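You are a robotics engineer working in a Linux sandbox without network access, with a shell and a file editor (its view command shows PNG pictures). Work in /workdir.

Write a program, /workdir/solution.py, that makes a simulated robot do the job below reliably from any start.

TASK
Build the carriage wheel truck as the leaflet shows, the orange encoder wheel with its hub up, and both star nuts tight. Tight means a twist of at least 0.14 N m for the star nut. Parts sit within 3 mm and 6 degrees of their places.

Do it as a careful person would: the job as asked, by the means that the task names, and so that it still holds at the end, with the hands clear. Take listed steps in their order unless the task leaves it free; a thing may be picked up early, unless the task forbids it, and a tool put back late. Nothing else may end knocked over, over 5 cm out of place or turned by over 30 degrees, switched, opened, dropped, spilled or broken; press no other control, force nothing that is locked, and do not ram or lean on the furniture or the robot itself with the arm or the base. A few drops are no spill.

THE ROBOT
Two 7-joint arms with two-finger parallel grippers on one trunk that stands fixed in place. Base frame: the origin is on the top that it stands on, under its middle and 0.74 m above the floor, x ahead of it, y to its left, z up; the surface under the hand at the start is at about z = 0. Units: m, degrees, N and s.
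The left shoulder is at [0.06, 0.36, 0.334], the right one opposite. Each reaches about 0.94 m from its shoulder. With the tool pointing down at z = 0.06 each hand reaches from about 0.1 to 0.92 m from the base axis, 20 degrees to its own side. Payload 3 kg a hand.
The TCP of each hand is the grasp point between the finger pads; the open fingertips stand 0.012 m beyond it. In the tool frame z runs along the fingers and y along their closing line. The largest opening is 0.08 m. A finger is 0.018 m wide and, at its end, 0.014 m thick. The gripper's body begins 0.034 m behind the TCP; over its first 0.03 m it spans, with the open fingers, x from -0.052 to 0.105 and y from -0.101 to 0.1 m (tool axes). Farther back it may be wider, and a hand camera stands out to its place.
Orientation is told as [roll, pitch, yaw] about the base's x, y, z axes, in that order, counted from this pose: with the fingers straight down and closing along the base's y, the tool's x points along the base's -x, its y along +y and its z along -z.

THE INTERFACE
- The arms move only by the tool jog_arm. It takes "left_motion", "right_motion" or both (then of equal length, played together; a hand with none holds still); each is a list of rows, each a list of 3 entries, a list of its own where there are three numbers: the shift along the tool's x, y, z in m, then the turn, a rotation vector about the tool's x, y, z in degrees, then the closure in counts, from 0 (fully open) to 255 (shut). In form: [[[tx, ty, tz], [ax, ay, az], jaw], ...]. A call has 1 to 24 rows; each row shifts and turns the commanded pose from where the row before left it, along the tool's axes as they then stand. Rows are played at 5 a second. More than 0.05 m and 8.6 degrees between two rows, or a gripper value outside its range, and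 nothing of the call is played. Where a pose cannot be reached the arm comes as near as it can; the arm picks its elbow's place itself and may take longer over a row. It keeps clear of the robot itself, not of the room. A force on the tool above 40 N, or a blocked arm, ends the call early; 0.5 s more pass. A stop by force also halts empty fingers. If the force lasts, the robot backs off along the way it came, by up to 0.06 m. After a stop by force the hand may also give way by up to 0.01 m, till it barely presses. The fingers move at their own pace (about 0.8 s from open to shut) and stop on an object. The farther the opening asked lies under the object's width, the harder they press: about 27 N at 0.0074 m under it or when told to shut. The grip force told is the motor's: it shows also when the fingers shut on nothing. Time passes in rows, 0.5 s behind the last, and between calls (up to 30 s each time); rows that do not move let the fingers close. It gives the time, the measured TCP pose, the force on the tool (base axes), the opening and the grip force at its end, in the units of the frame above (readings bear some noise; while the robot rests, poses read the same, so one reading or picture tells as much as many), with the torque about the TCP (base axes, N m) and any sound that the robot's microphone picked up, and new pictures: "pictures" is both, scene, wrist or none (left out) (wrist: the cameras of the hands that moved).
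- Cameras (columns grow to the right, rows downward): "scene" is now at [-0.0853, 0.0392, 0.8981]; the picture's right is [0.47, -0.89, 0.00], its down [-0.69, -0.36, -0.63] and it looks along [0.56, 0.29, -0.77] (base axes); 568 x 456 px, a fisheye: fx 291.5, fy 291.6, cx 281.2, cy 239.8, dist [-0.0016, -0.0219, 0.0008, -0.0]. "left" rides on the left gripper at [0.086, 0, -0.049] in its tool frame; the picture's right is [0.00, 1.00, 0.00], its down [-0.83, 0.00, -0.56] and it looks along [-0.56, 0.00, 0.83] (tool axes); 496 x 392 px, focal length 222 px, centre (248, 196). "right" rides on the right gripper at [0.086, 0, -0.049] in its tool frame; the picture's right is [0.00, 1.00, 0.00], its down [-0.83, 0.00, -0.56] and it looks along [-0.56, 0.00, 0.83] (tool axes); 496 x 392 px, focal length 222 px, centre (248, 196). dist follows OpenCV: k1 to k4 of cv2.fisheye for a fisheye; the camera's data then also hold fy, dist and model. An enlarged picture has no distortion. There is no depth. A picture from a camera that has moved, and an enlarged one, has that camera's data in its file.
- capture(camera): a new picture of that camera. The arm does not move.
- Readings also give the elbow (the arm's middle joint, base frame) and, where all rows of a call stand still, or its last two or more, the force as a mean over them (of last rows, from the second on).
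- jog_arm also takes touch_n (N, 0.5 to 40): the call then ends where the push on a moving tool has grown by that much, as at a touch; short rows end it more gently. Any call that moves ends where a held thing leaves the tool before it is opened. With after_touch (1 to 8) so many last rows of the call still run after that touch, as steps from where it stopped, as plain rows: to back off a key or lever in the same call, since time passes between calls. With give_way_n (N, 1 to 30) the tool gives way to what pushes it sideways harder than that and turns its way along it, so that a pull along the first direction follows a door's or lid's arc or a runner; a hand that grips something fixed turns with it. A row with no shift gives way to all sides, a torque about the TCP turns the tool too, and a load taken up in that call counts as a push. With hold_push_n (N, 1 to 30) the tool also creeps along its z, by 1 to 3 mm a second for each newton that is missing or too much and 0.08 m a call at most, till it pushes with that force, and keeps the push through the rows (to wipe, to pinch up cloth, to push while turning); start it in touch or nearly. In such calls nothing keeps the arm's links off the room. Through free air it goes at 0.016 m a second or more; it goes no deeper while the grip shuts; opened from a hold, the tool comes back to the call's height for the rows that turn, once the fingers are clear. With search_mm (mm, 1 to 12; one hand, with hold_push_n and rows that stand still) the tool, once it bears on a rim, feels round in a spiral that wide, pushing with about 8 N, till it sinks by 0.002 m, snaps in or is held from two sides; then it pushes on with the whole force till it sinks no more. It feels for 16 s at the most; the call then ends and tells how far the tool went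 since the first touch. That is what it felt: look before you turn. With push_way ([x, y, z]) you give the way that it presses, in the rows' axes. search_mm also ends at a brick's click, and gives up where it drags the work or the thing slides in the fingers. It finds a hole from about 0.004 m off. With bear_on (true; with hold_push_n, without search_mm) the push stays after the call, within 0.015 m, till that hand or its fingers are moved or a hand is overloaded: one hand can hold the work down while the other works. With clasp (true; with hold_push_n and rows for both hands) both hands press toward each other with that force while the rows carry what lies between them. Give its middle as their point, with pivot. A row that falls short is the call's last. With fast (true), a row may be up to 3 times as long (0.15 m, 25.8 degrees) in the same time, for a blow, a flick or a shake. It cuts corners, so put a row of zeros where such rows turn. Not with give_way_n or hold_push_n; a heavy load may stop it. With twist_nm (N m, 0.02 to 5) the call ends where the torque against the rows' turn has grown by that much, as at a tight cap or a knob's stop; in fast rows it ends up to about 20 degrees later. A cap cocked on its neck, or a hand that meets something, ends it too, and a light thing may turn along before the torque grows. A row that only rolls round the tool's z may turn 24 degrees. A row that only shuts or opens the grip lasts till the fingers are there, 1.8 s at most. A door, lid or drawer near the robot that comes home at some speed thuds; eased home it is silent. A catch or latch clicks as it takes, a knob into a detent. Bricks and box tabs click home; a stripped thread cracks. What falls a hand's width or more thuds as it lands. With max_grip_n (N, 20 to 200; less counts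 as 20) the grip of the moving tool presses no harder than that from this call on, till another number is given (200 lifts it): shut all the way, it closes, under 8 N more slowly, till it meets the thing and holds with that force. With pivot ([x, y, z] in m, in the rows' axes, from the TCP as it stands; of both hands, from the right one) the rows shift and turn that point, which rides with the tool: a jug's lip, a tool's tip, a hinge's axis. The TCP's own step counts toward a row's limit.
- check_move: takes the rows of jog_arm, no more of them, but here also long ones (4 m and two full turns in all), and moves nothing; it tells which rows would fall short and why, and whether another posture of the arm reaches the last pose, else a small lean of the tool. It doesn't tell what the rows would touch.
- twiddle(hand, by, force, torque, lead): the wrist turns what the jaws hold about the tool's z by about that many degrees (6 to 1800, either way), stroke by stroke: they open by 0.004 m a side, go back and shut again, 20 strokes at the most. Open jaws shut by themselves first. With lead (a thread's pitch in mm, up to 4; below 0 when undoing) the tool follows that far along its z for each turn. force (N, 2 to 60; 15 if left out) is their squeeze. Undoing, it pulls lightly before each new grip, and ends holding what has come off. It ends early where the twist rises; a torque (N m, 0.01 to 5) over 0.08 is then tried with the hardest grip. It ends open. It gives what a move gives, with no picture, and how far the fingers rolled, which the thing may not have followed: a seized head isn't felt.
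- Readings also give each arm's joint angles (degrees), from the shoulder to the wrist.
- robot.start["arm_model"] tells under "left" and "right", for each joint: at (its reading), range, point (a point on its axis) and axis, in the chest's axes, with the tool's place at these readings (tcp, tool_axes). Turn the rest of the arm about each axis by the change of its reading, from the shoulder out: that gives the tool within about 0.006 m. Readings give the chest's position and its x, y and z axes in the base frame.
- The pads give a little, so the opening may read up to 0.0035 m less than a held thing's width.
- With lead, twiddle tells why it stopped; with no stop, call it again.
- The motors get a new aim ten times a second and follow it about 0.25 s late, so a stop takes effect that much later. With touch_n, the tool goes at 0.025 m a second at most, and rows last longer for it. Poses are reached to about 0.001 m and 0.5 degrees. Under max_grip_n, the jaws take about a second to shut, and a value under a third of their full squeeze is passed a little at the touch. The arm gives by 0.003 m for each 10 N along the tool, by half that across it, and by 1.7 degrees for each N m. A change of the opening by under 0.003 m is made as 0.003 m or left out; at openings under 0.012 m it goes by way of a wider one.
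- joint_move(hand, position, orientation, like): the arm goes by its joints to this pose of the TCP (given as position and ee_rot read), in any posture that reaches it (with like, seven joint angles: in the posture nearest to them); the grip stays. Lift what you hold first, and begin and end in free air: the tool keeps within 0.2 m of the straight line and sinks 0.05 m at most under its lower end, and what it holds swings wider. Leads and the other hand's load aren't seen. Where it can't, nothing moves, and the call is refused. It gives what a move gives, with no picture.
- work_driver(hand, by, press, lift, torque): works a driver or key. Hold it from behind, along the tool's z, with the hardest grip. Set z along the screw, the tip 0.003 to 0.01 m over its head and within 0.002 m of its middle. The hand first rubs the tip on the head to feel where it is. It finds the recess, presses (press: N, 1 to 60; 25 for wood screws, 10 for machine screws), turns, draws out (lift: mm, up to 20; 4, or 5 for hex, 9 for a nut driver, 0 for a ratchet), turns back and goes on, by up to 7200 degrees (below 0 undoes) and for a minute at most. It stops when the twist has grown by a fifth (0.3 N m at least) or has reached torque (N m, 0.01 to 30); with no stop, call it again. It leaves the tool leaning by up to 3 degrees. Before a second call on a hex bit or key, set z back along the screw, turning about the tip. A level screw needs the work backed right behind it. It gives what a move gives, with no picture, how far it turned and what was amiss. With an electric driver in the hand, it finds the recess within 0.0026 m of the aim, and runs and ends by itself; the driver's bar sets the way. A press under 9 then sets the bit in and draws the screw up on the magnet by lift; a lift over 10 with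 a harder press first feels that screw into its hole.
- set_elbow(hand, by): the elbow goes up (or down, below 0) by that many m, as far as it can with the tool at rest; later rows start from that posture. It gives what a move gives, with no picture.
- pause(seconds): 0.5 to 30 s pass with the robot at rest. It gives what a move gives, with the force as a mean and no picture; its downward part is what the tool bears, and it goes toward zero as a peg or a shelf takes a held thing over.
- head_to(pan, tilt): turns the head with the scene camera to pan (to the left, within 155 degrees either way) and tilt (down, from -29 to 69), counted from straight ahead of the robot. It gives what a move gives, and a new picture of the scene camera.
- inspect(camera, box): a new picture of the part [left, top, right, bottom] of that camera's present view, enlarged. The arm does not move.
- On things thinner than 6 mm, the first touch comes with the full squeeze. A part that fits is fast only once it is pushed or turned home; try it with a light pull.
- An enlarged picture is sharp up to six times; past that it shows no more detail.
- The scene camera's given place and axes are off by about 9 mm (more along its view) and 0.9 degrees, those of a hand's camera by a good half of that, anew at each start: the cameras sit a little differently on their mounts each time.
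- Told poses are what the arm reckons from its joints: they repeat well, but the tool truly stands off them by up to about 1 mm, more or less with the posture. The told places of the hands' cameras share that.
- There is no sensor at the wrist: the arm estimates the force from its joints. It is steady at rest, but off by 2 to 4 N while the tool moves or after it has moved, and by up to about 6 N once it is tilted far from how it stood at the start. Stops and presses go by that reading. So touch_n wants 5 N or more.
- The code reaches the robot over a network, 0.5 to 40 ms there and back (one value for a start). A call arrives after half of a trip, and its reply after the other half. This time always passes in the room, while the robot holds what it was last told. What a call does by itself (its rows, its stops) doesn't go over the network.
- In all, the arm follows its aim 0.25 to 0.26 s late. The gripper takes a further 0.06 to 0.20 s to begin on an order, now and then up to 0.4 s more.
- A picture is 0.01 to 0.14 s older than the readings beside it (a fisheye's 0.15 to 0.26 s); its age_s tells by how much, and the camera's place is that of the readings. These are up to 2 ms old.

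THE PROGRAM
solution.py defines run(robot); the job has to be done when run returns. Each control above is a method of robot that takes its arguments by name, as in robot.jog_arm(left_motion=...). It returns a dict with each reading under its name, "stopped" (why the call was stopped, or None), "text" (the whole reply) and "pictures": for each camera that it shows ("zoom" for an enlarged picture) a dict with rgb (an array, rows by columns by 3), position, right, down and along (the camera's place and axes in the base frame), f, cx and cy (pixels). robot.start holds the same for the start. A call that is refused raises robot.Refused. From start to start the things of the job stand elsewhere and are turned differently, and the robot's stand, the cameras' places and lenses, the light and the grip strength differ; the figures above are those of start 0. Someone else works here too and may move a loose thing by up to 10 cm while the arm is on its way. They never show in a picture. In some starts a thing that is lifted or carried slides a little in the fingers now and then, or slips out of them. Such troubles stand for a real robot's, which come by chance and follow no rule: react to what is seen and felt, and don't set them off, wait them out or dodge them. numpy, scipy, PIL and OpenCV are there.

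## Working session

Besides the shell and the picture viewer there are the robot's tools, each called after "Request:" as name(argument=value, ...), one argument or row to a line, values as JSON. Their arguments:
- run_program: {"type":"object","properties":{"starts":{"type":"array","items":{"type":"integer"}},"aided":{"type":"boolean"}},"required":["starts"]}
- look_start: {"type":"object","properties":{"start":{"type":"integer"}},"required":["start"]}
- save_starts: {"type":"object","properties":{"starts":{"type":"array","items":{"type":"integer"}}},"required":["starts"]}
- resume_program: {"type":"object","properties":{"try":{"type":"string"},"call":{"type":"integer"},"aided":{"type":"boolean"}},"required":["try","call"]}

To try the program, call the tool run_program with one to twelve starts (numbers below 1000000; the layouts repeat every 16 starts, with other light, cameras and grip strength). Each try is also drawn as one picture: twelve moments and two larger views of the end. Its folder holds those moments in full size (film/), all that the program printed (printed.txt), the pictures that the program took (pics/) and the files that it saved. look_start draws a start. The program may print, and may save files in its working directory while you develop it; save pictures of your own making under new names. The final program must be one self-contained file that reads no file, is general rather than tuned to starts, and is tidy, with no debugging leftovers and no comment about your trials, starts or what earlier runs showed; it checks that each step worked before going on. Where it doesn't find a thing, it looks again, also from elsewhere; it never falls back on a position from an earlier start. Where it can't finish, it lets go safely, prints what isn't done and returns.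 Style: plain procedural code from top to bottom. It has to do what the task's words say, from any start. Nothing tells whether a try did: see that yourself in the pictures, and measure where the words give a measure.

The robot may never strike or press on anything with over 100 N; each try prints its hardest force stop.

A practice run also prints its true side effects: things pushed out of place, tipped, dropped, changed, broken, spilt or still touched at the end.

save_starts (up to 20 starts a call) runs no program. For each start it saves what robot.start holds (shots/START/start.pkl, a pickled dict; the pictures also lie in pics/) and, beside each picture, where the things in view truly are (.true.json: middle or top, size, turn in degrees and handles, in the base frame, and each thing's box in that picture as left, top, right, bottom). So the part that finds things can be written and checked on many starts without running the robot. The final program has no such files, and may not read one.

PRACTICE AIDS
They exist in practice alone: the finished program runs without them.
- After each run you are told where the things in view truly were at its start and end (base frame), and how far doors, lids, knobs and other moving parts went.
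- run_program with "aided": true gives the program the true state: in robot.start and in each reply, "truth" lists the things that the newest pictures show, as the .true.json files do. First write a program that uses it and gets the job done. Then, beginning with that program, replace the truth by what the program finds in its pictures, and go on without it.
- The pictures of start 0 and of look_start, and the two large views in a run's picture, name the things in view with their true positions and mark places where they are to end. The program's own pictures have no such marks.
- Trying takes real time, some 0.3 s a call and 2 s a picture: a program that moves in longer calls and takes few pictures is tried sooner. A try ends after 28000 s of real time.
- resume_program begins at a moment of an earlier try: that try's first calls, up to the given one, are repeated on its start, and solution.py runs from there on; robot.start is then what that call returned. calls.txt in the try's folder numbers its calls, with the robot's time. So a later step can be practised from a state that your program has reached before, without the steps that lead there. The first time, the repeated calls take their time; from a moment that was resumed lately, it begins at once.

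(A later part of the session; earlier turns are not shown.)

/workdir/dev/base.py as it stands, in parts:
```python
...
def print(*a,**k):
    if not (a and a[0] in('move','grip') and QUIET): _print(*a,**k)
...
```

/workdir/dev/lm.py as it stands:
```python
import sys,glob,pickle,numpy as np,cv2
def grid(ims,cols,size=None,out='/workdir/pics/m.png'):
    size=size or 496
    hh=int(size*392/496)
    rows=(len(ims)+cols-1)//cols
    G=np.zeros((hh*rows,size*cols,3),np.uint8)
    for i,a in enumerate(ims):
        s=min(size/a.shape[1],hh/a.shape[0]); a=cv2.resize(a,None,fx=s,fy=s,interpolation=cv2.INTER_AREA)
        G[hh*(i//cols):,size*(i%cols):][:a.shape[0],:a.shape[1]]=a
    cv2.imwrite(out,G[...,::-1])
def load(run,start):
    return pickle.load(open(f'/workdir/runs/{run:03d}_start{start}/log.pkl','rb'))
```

```bash
cd /workdir; head -c 9000 runs/010*/printed.txt
```

```text
calib right 1.0 0.9875 [-1.52  0.92 -1.28] [-0.26 -0.03  0.41]
== spacer (0.428, -0.195)
part [ 427.73 -194.77    0.8 ] 0.8875
down at [ 427.6 -195.6   14.1] err [-0.13 -0.83  0.1 ] [ 0.3  0.3 -0.3] F [ 0.7 -0.2 -1.3] w 0.0337 14.8 ["right joints allow a turn about the tool's z of: [140.0, -280.0]"]
grip 0.0 22.1 [ 427.6 -195.6   14.1] [ 0.9 -0.2 -1.2] ["right joints allow a turn about the tool's z of: [140.0, -280.0]"]
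held [-0.19  0.76 13.3 ]
up at [ 427.1 -194.8  135.5] err [-0.5  0.8  0.5] [-0.1 -0.1  0.3] F [ 0.4 -0.6 -1.2] w 0.0 17.3 ["right joints allow a turn about the tool's z of: [90.0, -230.0]"]
plate [269.6  -23.33   0.03] -88.03 0.94
in hand [0. 0. 0.] [0. 0. 0.] 0.0
over at [266.9  54.9 101.5] err [ 0.21 -0.96  0.17] [0.1 0.1 0.2] F [ 0.2 -0.3 -0.7] w 0.0 20.2 ["right joints allow a turn about the tool's z of: [50.0, -320.0]"]
over2 at [266.8  56.   91.2] err [ 0.11  0.14 -1.13] [0.1 0.1 0.2] F [ 1.3 -1.4  0.4] w 0.0 20.9 ["right joints allow a turn about the tool's z of: [50.0, -320.0]"]
in at [266.7  55.9  87.8] err [ 0.01  0.04 42.77] [0.1 0.1 0.2] F [ 1.6 -0.7  0.5] w 0.0 22.0 ["right joints allow a turn about the tool's z of: [50.0, -320.0]", "stopped in row 1 (right hand): the force on the tool changed by as much as was asked; the commanded pose now lies on the row's line, as far along as the tool got"]
== spacer (0.335, -0.259)
part [ 333.11 -258.73    0.8 ] 1.0
down at [ 332.9 -258.5   13.1] err [-0.21  0.23 -0.9 ] [-0.2 -0.1 -0.3] F [ 0.1 -0.9  0. ] w 0.034 34.8 ["right joints allow a turn about the tool's z of: [160.0, -160.0]"]
grip 0.0161 29.2 [ 333.  -258.5   13.1] [ 1.  -0.5  0.1] ["right joints allow a turn about the tool's z of: [160.0, -160.0]"]
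held [-0.2  -0.19 12.3 ]
up at [ 332.  -259.2  135.2] err [-1.  -0.7  0.2] [ 0.  -0.2  0.1] F [-0.2 -0.5 -1.2] w 0.0161 38.0 ["right joints allow a turn about the tool's z of: [140.0, -200.0]"]
plate [270.05 -24.05   0.99] -88.02 0.92
in hand [0.12 0.19 0.42] [ 0.43 -3.24  0.  ] 1.0
over at [ 272.5 -103.6  101.8] err [-0.1   0.22  0.51] [0.2  0.11 0.3 ] F [ 0.  -1.   1.8] w 0.0161 40.4 ["right joints allow a turn about the tool's z of: [120.0, -240.0]"]
over2 at [ 273.8 -103.2   92.3] err [1.2  0.62 0.01] [-0.4  -0.01 -0.2 ] F [-0.6 -1.2  0.5] w 0.0161 41.1 ["right joints allow a turn about the tool's z of: [120.0, -250.0]"]
in at [ 273.1 -103.4   87.5] err [ 0.5   0.42 41.51] [-0.4   0.09 -0.2 ] F [-0.2 -1.3  0.7] w 0.0161 42.2 ["right joints allow a turn about the tool's z of: [120.0, -250.0]", "stopped in row 1 (right hand): the force on the tool changed by as much as was asked; the commanded pose now lies on the row's line, as far along as the tool got"]
== wheel (0.387, 0.122)
part [387.49 120.8    0.8 ] 0.68
down at [387.5 121.2  13.9] err [ 0.01  0.4  -0.1 ] [-0.03  0.09 -0.1 ] F [ 0.9 -1.7 -0.9] w 0.0681 52.0 ["right joints allow a turn about the tool's z of: [0.0, -230.0]"]
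grip 0.0506 28.1 [387.5 121.1  13.8] [ 1.  -1.8 -0.9] ["right joints allow a turn about the tool's z of: [0.0, -230.0]"]
held [ 0.09 -0.28 13.  ]
up at [387.7 120.1 134.8] err [ 0.2 -1.  -0.2] [-0.03  0.09 -0.1 ] F [ 0.4 -1.9 -1.1] w 0.0506 55.0 ["right joints allow a turn about the tool's z of: [60.0, -230.0]"]
plate [267.78 -24.01   0.76] -88.73 0.94
in hand [-0.54  0.25 -0.68] [ 0.1  -0.44  0.  ] 0.34375
over at [266.2  56.7 101.4] err [ 0.12  0.44 -0.36] [-0.3   0.09  0.1 ] F [ 0.6 -1.8 -0.1] w 0.0506 57.2 ["right joints allow a turn about the tool's z of: [20.0, -260.0]"]
over2 at [266.4  55.7  92.9] err [ 0.32 -0.56  0.14] [0.2  0.11 0.1 ] F [-1.2 -1.8  0.1] w 0.0506 58.0 ["right joints allow a turn about the tool's z of: [20.0, -260.0]"]
in at [266.2  56.2  45.8] err [ 0.12 -0.06  0.04] [0.2  0.11 0.2 ] F [ 0.  -1.7  1.7] w 0.0506 60.4 ["right joints allow a turn about the tool's z of: [0.0, -250.0]"]
== wheel (0.154, 0.019)
part [154.59  17.92   0.8 ] 0.73
down at [155.   18.6  14.1] err [0.41 0.68 0.1 ] [ 0.1 -0.4 -0.2] F [ 1.2 -0.5 -0.1] w 0.0686 71.0 ["right joints allow a turn about the tool's z of: [10.0, -100.0]"]
grip 0.0506 28.8 [155.2  18.5  14. ] [ 1.2 -0.4 -0.2] ["right joints allow a turn about the tool's z of: [10.0, -100.0]"]
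held [ 0.6   0.71 13.19]
up at [155.9  17.9 134.9] err [ 0.7 -0.6 -0.1] [-0.1  0.2  0.3] F [ 0.2 -0.6 -0.6] w 0.0506 73.8 ["right joints allow a turn about the tool's z of: [80.0, -190.0]"]
plate [270.01 -23.28   0.66] -87.76 0.79
in hand [-0.06 -0.45 -1.08] [ 0.23 -0.31  0.  ] 0.3402061855670103
over at [ 273.4 -103.1  101.1] err [-0.36  0.8  -0.76] [ 0.2   0.01 -0.4 ] F [-0.3 -1.   0.8] w 0.0506 77.6 ["right joints allow a turn about the tool's z of: [120.0, -250.0]"]
over2 at [ 273.3 -104.4   93.4] err [-0.46 -0.5   0.54] [0.2  0.01 0.1 ] F [ 0.1 -1.2  1.1] w 0.0506 78.3 ["right joints allow a turn about the tool's z of: [120.0, -250.0]"]
in at [ 274.  -103.2   56.9] err [ 0.24  0.7  11.24] [ 0.2  -0.09  0.1 ] F [ 0.7 -1.9 -0.1] w 0.05 80.6 ["right joints allow a turn about the tool's z of: [120.0, -240.0]", "stopped in row 2 (right hand): the force on the tool changed by as much as was asked; the commanded pose now lies on the row's line, as far along as the tool got"]
== spacer (0.441, 0.19)
part [441.05 189.43   0.8 ] 0.8875
down at [441.7 189.3  13.7] err [ 0.65 -0.13 -0.3 ] [0.09 0.03 0.2 ] F [ 0.9 -2.8  2.7] w 0.034 90.9 ["right joints allow a turn about the tool's z of: [110.0, -230.0]"]
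grip 0.0161 29.2 [441.4 189.6  13.6] [ 2.  -0.8 -0.1] ["right joints allow a turn about the tool's z of: [110.0, -230.0]"]
held [ 0.35  0.05 12.8 ]
up at [441.3 188.9 135.3] err [-0.1 -0.7  0.3] [ 0.22 -0.03 -0.3 ] F [-0.9  0.2  0. ] w 0.0161 93.5 ["right joints allow a turn about the tool's z of: [110.0, -230.0]"]
plate [270.37 -23.29   0.79] -87.90 0.72
in hand [-1.16 -0.12  0.6 ] [ 0.06 -2.68  0.  ] 1.0
over at [268.3  55.8 100.5] err [ 0.52 -0.82 -1.09] [-0.1 -0.1 -0.3] F [ 0.1 -0.7  0.4] w 0.0161 97.5 ["right joints allow a turn about the tool's z of: [100.0, -260.0]"]
over2 at [267.3  56.7  92.2] err [-0.48  0.08 -0.39] [-0.11  0.4   0.2 ] F [ 0.5 -0.7  0.1] w 0.0161 98.2 ["right joints allow a turn about the tool's z of: [100.0, -260.0]"]
in at [267.9  56.4  54.2] err [ 0.12 -0.22  0.61] [-0.1 -0.1  0.3] F [ 0.4 -1.7  1.7] w 0.0161 100.3 ["right joints allow a turn about the tool's z of: [90.0, -250.0]"]
== spacer (0.221, 0.237)
part [221.54 236.78   0.8 ] 1.0
down at [227.2 213.3 135.3] err [  5.66 -23.48 121.3 ] [  0.07  -0.12 -10.4 ] F [ 2.1 -2.1  1.1] w 0.0341 110.8 ['right hand out of reach, approached as far as the arm can: row 1 (row 1: the arm would meet the other arm; short by 0.031 m and 3.0 degrees)', "right joints allow a turn about the tool's z of: [0.0, -200.0]"]
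grip 0.0 22.2 [227.2 213.3 135.3] [ 2.  -2.   1.2] ["right joints allow a turn about the tool's z of: [0.0, -200.0]"]
held [-19.82  13.69 134.51]
up at [227.6 213.2 135.1] err [ 0.4 -0.1  0.1] [-0.03 -0.2   0.2 ] F [ 0.1 -1.9 -0.1] w 0.0 112.9 ["right joints allow a turn about the tool's z of: [0.0, -190.0]"]
plate [268.68 -22.58   0.95] -87.83 0.72
in hand [0. 0. 0.] [0. 0. 0.] 0.0
over at [ 252.  -117.4  224.1] err [-0.38 -0.5   0.64] [ 0.1 -0.1  0. ] F [-0.5  0.3 -0.8] w 0.0 117.5 ["right joints allow a turn about the tool's z of: [60.0, -310.0]"]
over2 at [ 252.4 -116.5  213.7] err [ 0.02  0.4  -0.76] [0.  0.  0.1] F [ 0.2 -0.8  0.9] w 0.0 118.2 ["right joints allow a turn about the tool's z of: [60.0, -310.0]"]
in at [ 252.5 -116.5  176. ] err [0.12 0.4  0.54] [-0.11  0.4  -0.2 ] F [ 0.2 -0.2 -0.4] w 0.0 120.3 ["right joints allow a turn about the tool's z of: [60.0, -180.0]"]
== enc (0.398, -0.259)
down at [ 397.2 -258.7   23.1] err [-0.8  0.3  0.1] [0.  0.  0.3] F [0.5 0.4 0.5] w 0.033 132.2 ["right joints allow a turn about the tool's z of: [150.0, -280.0]", "stopped in row 1 (right hand): the force on the tool changed by as much as was asked; the commanded pose now lies on the row's line, as far along as the tool got"]
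grip 0.0152 28.9 [ 397.2 -258.7   23.1] [0.3 0.  0.6] ["right joints allow a turn about the tool's z of: [150.0, -280.0]"]
held [-0.8 -0.3 22.3]
up at [ 397.2 -259.5  135.4] err [ 0.  -0.8  0.4] [-0.1 -0.1 -0.2] F [ 0.2  0.5 -1.2] w 0.0152 135.2 ["right joints allow a turn about the tool's z of: [90.0, -270.0]"]
plate [269.72 -24.01  -0.26] -87.81 0.69
over at [269.3 -23.1  93.6] err [0.39 0.64 0.56] [-0.1 -0.  -0. ] F [-0.3 -1.3  0.2] w 0.0152 138.9 ["right joints allow a turn about the tool's z of: [110.0, -260.0]"]
over2 at [267.8 -23.5  83.2] err [-1.11  0.24 -0.84] [ 0.4   0.01 -0.  ] F [ 0.4 -1.4  0.1] w 0.0152 140.3 ["right joints allow a turn about the tool's z of: [110.0, -260.0]"]
in at [268.2 -23.2  82.3] err [-0.71  0.54 36.26] [ 0.4   0.01 -0.  ] F [ 0.2 -0.2  0.1] w 0.0152 141.3 ["right joints allow a turn about the tool's z of: [110.0, -260.0]", "stopped in row 1 (right hand): the force on the tool changed by as much as was asked; the commanded pose now lies on the row's line, as far along as the tool got"]
== bar (0.412, -0
```

```bash
cd /workdir/dev; ls; python3 -c "
from lm import *
L=load(10,13)
print([(i,l['tag']) for i,l in enumerate(L)])
ids=[i for i,l in enumerate(L) if l['tag'] in('table spacer','low spacer')][:2]
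for t,n in (('held spacer',1),('over spacer',1),('held wheel',0),('over wheel',0),('low enc',0),('held enc',0),('over enc',0),('held bar',0),('over bar',0),('done bar',0)): ids.append([i for i,l in enumerate(L) if l['tag']==t][n])
ids+=[i for i,l in enumerate(L) if l['tag']=='hand']
grid([L[i]['rgb'] for i in ids],4,400)
"
```

```text
a1.py
a2.py
a3.py
a4.py
base.py
e1.py
e2.py
e3.py
e4.py
e5.py
eng.py
layouts.json
lm.py
mk.sh
mont.py
mounts.pkl
mounts2.pkl
ortho0.py
p1_head.py
p2_geom.py
p3_fit.py
t1.py
t2.py
x_arm.py
[(0, 'pads'), (1, 'pads'), (2, 'pads'), (3, 'table spacer'), (4, 'low spacer'), (5, 'gripped spacer'), (6, 'plate'), (7, 'held spacer'), (8, 'over spacer'), (9, 'done spacer'), (10, 'table spacer'), (11, 'low spacer'), (12, 'gripped spacer'), (13, 'plate'), (14, 'held spacer'), (15, 'over spacer'), (16, 'done spacer'), (17, 'table wheel'), (18, 'low wheel'), (19, 'gripped wheel'), (20, 'plate'), (21, 'held wheel'), (22, 'over wheel'), (23, 'done wheel'), (24, 'table wheel'), (25, 'low wheel'), (26, 'gripped wheel'), (27, 'plate'), (28, 'held wheel'), (29, 'over wheel'), (30, 'done wheel'), (31, 'table spacer'), (32, 'low spacer'), (33, 'gripped spacer'), (34, 'plate'), (35, 'held spacer'), (36, 'over spacer'), (37, 'done spacer'), (38, 'table spacer'), (39, 'low spacer'), (40, 'gripped spacer'), (41, 'plate'), (42, 'held spacer'), (43, 'over spacer'), (44, 'done spacer'), (45, 'table enc'), (46, 'low enc'), (47, 'gripped enc'), (48, 'plate'), (49, 'held enc'), (50, 'over enc'), (51, 'done enc'), (52, 'table bar'), (53, 'low bar'), (54, 'gripped bar'), (55, 'plate'), (56, 'held bar'), (57, 'over bar'), (58, 'done bar'), (59, 'table nut'), (60, 'low nut'), (61, 'gripped nut'), (62, 'plate'), (63, 'held nut'), (64, 'over nut'), (65, 'nut on'), (66, 'nut tw'),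 (67, 'plate'), (68, 'hand'), (69, 'hand'), (70, 'hand')]
```

View /workdir/pics/m.png

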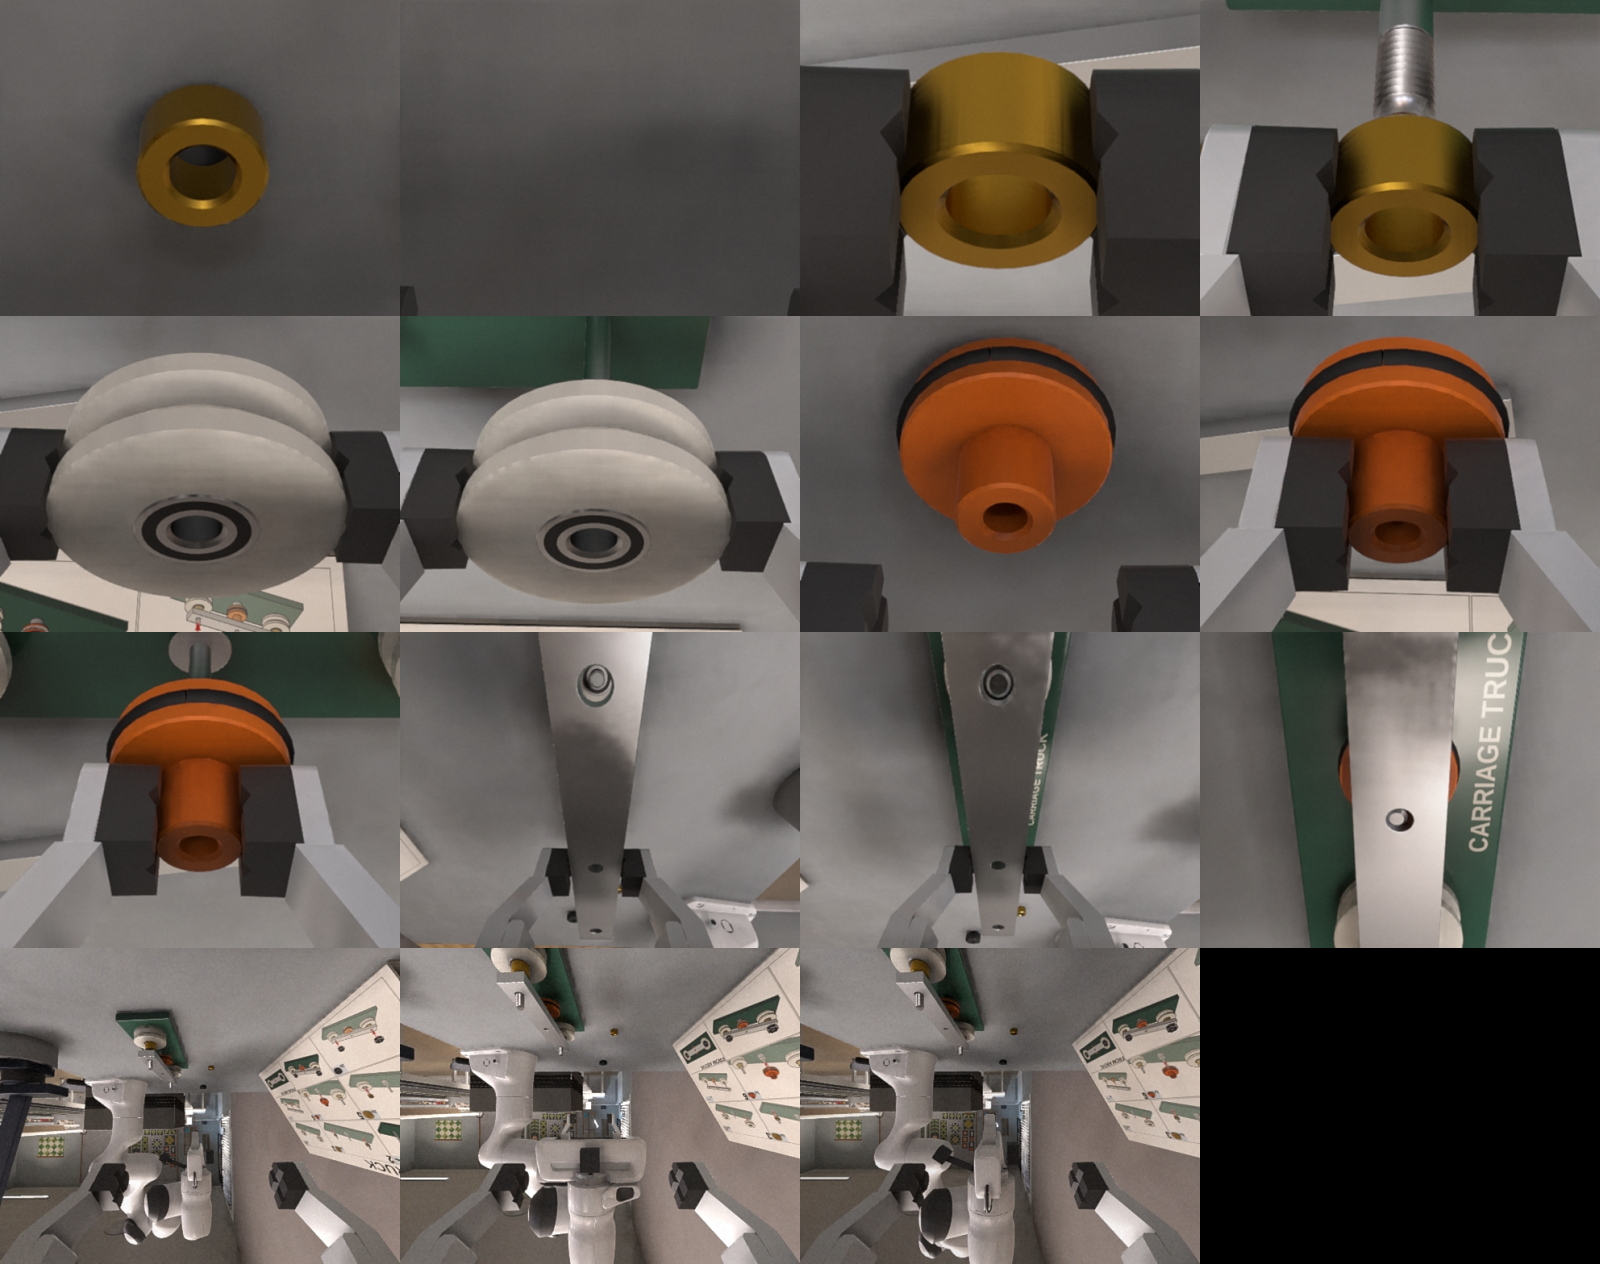

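```bash
cd /workdir/dev; ls -la; cat mk.sh; cat p1_head.py p2_geom.py p3_fit.py
```

```text
total 136
drwxr-xr-x 2 agent agent  4096 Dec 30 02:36 .
drwxr-xr-x 7 agent agent  4096 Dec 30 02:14 ..
-rw-r--r-- 1 agent agent   924 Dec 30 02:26 a1.py
-rw-r--r-- 1 agent agent  2949 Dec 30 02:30 a2.py
-rw-r--r-- 1 agent agent  2597 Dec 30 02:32 a3.py
-rw-r--r-- 1 agent agent  1540 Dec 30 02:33 a4.py
-rw-r--r-- 1 agent agent  4096 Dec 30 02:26 base.py
-rw-r--r-- 1 agent agent  1311 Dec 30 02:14 e1.py
-rw-r--r-- 1 agent agent   579 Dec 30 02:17 e2.py
-rw-r--r-- 1 agent agent  1795 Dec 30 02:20 e3.py
-rw-r--r-- 1 agent agent  2179 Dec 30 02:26 e4.py
-rw-r--r-- 1 agent agent  3603 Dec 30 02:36 e5.py
-rw-r--r-- 1 agent agent  1646 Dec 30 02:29 eng.py
-rw-r--r-- 1 agent agent 29204 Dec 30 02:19 layouts.json
-rw-r--r-- 1 agent agent   562 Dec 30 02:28 lm.py
-rwxr-xr-x 1 agent agent    55 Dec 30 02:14 mk.sh
-rw-r--r-- 1 agent agent   890 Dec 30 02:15 mont.py
-rw-r--r-- 1 agent agent   805 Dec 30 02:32 mounts.pkl
-rw-r--r-- 1 agent agent   805 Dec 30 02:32 mounts2.pkl
-rw-r--r-- 1 agent agent  1366 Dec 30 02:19 ortho0.py
-rw-r--r-- 1 agent agent   399 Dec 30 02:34 p1_head.py
-rw-r--r-- 1 agent agent  1738 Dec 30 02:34 p2_geom.py
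-rw-r--r-- 1 agent agent  8136 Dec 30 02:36 p3_fit.py
-rw-r--r-- 1 agent agent   867 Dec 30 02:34 t1.py
-rw-r--r-- 1 agent agent  2185 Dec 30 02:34 t2.py
-rw-r--r-- 1 agent agent  3813 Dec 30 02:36 x_arm.py
#!/bin/bash
cd /workdir/dev; cat "$@" > ../solution.py
"""Builds the carriage wheel truck.

The head camera finds the parts. The hand cameras, calibrated on their own finger
pads, measure each part on the table and again in the grip, and measure the plate
just before a part goes onto a stud. Lengths are in m, angles in degrees.
"""
import cv2
import numpy as np
from scipy.ndimage import gaussian_filter1d
from scipy.spatial.transform import Rotation

# ---------------------------------------------------------------- geometry

UP = np.array([0.0, 0.0, 1.0])
TOOL_DOWN = np.diag([-1.0, 1.0, -1.0])


def turn(vector):
    """Rotation matrix of a rotation vector in degrees."""
    return cv2.Rodrigues(np.radians(np.asarray(vector, float)))[0]


def turn_vector(matrix):
    return Rotation.from_matrix(matrix).as_rotvec(degrees=True)


def tool_axes(yaw, lean=0.0):
    """Tool pointing down; a lean raises its camera side."""
    return turn([0, 0, yaw]) @ turn([0, lean, 0]) @ TOOL_DOWN


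def bearing(v):
    return np.degrees(np.arctan2(v[1], v[0]))


def wrap(angle, period=360.0):
    return (angle + period / 2) % period - period / 2


def at(xy, z):
    return np.array([xy[0], xy[1], z])


def apart(a, b):
    """Distance as seen from above."""
    return np.hypot(a[0] - b[0], a[1] - b[1])


def box_corners(half_x, half_y, z0, z1):
    return np.array([[a * half_x, b * half_y, z] for a in (-1, 1) for b in (-1, 1) for z in (z0, z1)])


def project(view, points):
    """Pixels of points in a view: a picture with its camera's place and axes."""
    d = (np.asarray(points, float) - view["place"]) @ view["axes"]
    if "dist" in view:
        r = np.maximum(np.hypot(d[..., 0], d[..., 1]), 1e-9)
        angle = np.arctan2(r, d[..., 2])
        scale = angle * (1 + sum(k * angle ** (2 * i + 2) for i, k in enumerate(view["dist"]))) / r
    else:
        scale = 1 / np.maximum(d[..., 2], 1e-3)
    return np.stack([view["cx"] + view["f"] * d[..., 0] * scale, view["cy"] + view["f"] * d[..., 1] * scale], -1)


def inside(view, pixels, margin):
    height, width = view["rgb"].shape[:2]
    return ((pixels > margin) & (pixels < np.array([width, height]) - margin)).all(-1)


# ---------------------------------------------------------------- fitting edge models to pictures
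# A model is a list of edges. An edge has sample points, its direction there, the way in which
# its colour channel falls off, and the channel's name.

def channel(rgb, name):
    r, g, b = np.moveaxis(rgb.astype(np.float32), -1, 0)
    if name == "green":
        return (g - r) / (g + r + 20)
    if name == "warm":
        return (r - b) / (r + b + 20)
    light = np.log((r + g + b) / 3 + 12)
    return light if name == "light" else -light


def line_edge(a, b, outward, colour, count):
    a, b = np.array(a, float), np.array(b, float)
    points = a + np.linspace(0, 1, count)[:, None] * (b - a)
    return points, np.tile(b - a, (count, 1)), np.tile(np.array(outward, float), (count, 1)), colour


def arc_edge(radius, z, colour, start=0.0, span=360.0, count=40, centre=(0.0, 0.0)):
    angle = np.radians(start + span * (np.arange(count) + 0.5) / count)
    out = np.stack([np.cos(angle), np.sin(angle), 0 * angle], 1)
    return at(centre, z) + radius * out, np.cross(UP, out), out, colour


def strongest_step(image, pixels, normals, reach):
    """Offset and size of the steepest fall of an image along each normal."""
    s = np.arange(-reach - 3, reach + 3.01, 0.5)
    along = normals[:, ::-1] * [-1, 1]
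    profile = 0
    for k in range(-2, 3):
        grid = ((pixels + k * along - 0.5)[:, None] + s[:, None] * normals[:, None]).astype(np.float32)
        profile = profile + cv2.remap(image, grid[..., 0], grid[..., 1], cv2.INTER_LINEAR,
                                      borderMode=cv2.BORDER_REPLICATE) / 5
    fall = -gaussian_filter1d(profile, 1.6, axis=1, order=1)
    i = fall[:, 6:-6].argmax(1) + 6
    a, b, c = (fall[np.arange(len(i)), i + k] for k in (-1, 0, 1))
    offset = s[i] + 0.5 * np.clip(0.5 * (a - c) / np.minimum(a - 2 * b + c, -1e-9), -1, 1)
    return offset, 2 * b * ((b >= a) & (b >= c))


def drawn_edges(view, model, place, axes):
    """Each edge of a placed model in a view: its visible points, their pixels and normals, its channel."""
    for points, tangents, outward, colour in model((view["place"] - place) @ axes):
        world = points @ axes.T + place
        pixels = project(view, world)
        tangent = project(view, world + 1e-3 * tangents @ axes.T) - pixels
        normals = tangent[:, ::-1] * [1, -1] / np.linalg.norm(tangent, axis=1, keepdims=True).clip(1e-12)
        normals *= np.sign(((project(view, world + 1e-5 * outward @ axes.T) - pixels) * normals).sum(1))[:, None]
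        seen = inside(view, pixels, 5) & ~hidden_by_fingers(view, world)
        if seen.any():
            if colour not in view:
                view[colour] = channel(view["rgb"], colour)
            yield points[seen], pixels[seen], normals[seen], colour


def match_edges(view, model, place, axes, reach):
    """Pairs a placed model's points with edge pixels. Also tells how many points were sought."""
    found, sought = [(np.zeros((0, 3)), np.zeros((0, 2)), np.zeros((0, 2)))], 0
    for points, pixels, normals, colour in drawn_edges(view, model, place, axes):
        offset, size = strongest_step(view[colour], pixels, normals, reach)
        hits = pixels + offset[:, None] * normals
        good = (size > 0.02) & inside(view, hits, 4)
        found.append((points[good], hits[good], normals[good]))
        sought += len(points)
    return [np.vstack(column) for column in zip(*found)], sought


def hidden_by_fingers(view, points):
    """Which points lie behind the fingers of the hand that carries the camera."""
    hidden = np.zeros(len(points), bool)
    if "tool" in view:
        place, axes, opening = view["tool"]
        eye = (view["place"] - place) @ axes
        rays = (points - place) @ axes - eye
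        for x in (0.0095, 0.003, -0.003, -0.0095):
            t = (x - eye[0]) / np.minimum(rays[:, 0], -1e-6)
            y, z = np.abs(eye[1] + t * rays[:, 1]) - opening / 2, eye[2] + t * rays[:, 2]
            splay = np.maximum(0, -0.006 - z)
            hidden |= (t < 1) & (z < 0.0125) & (y > -0.0006 + 0.6 * splay) & (y < 0.016 + splay)
    return hidden


def fit_pose(sights, place, axes, spread, reaches, centre=(0, 0, 0)):
    """Fits a rigid pose to edges in (view, model) pairs.

    spread: how far the start may be off, as a shift (m) and a turn about centre (degrees).
    reaches: the search widths in pixels, round by round.
    Returns the place, the axes and the share of the model's points that lie on an edge.
    """
    spread = np.array(spread, float)
    pivot = place + axes @ centre

    def pose(x):
        rotation = turn(x[3:] * spread[3:])
        return pivot + rotation @ (place - pivot) + x[:3] * spread[:3], rotation @ axes

    def misfit(x):
        p, a = pose(x)
        return np.concatenate([((project(view, points @ a.T + p) - hits) * normals).sum(1)
                               for (view, _), ((points, hits, normals), _) in zip(sights, pairs)])

    x = np.zeros(6)
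    for reach in reaches:
        pairs = [match_edges(view, model, *pose(x), reach) for view, model in sights]
        for scale in np.maximum(0.6, reach * np.array([0.4, 0.2, 0.1, 0.1])):
            r = misfit(x)
            slopes = np.stack([(misfit(x + 1e-3 * e) - r) / 1e-3 for e in np.eye(6)], 1)
            weight = 0.25 / (scale ** 2 + r ** 2)
            x = x - np.linalg.solve(slopes.T @ (slopes * weight[:, None]) + np.eye(6), slopes.T @ (weight * r) + x)
    share = (np.abs(misfit(x)) < 1.5).sum() / max(20, sum(sought for _, sought in pairs))
    return (*pose(x), share)


def slide_onto_edges(view, model, poses, reach):
    """Shifts each of some trial poses across a view. Returns the one with the most of the model on edges."""
    shifts = np.stack(np.meshgrid(*[np.arange(-reach, reach + 1, 2)] * 2), -1).reshape(-1, 2)
    height, width = view["rgb"].shape[:2]
    slopes, best = {}, (-np.inf, *poses[0])
    for place, axes in poses:
        score = np.zeros(len(shifts))
        for _, pixels, normals, colour in drawn_edges(view, model, place, axes):
            if colour not in slopes:
                slopes[colour] = np.dstack(np.gradient(cv2.GaussianBlur(view[colour], (0, 0), 1.5))[::-1])
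            u, v = np.moveaxis((pixels + shifts[:, None]).astype(int), -1, 0)
            fall = -(slopes[colour][v.clip(0, height - 1), u.clip(0, width - 1)] * normals).sum(-1)
            score += np.tanh(fall / 0.05).sum(1)
        if score.max() > best[0]:
            depth = (place - view["place"]) @ view["axes"][:, 2]
            best = score.max(), place + view["axes"][:, :2] @ shifts[score.argmax()] * depth / view["f"], axes
    return best[1:]


def pad_model(opening):
    """The black finger pads, in the tool frame."""
    edges = []
    for side in (-1, 1):
        y = side * (opening / 2 + np.array([0.0015, 0.0065, 0.00812, 0.00945]))
        edges += [line_edge((0.0092, y[3], -0.004), (0.0092, y[3], 0.008), (0, side, 0), "dark", 12),
                  line_edge((0.00694, y[0], 0.01123), (0.00694, y[1], 0.01123), UP, "dark", 8),
                  line_edge((-0.00766, y[0], -0.006), (-0.00766, y[1], -0.006), -UP, "dark", 8),
                  line_edge((-0.007, y[2], -0.006), (0.005, y[2], -0.006), (0, side, 0), "dark", 12)]
    return lambda eye: edges


def plate_model(eye, rough=False):
    """The plate's top edges. A side face that is in view mirrors the table, so its edge is only a rough one."""
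    edges = []
    for out, half, run, count in (((1, 0, 0), 0.11985, 0.036, 24), ((0, 1, 0), 0.03985, 0.116, 48)):
        for normal in (np.array(out), -np.array(out)):
            if rough or eye @ normal < half:
                middle, along = normal * half + 0.012 * UP, np.cross(UP, normal) * run
                edges.append(line_edge(middle - along, middle + along, normal, "green", count))
    return edges


def spacer_model(eye):
    near = bearing(eye)
    return [arc_edge(0.009, 0.0092, "warm", near + 100, 160), arc_edge(0.009, 0.0008, "warm", near - 70, 140)]


def wheel_model(eye):
    return [arc_edge(0.0258, 0.018, "light", count=60), arc_edge(0.0112, 0.018, "dark")]
```

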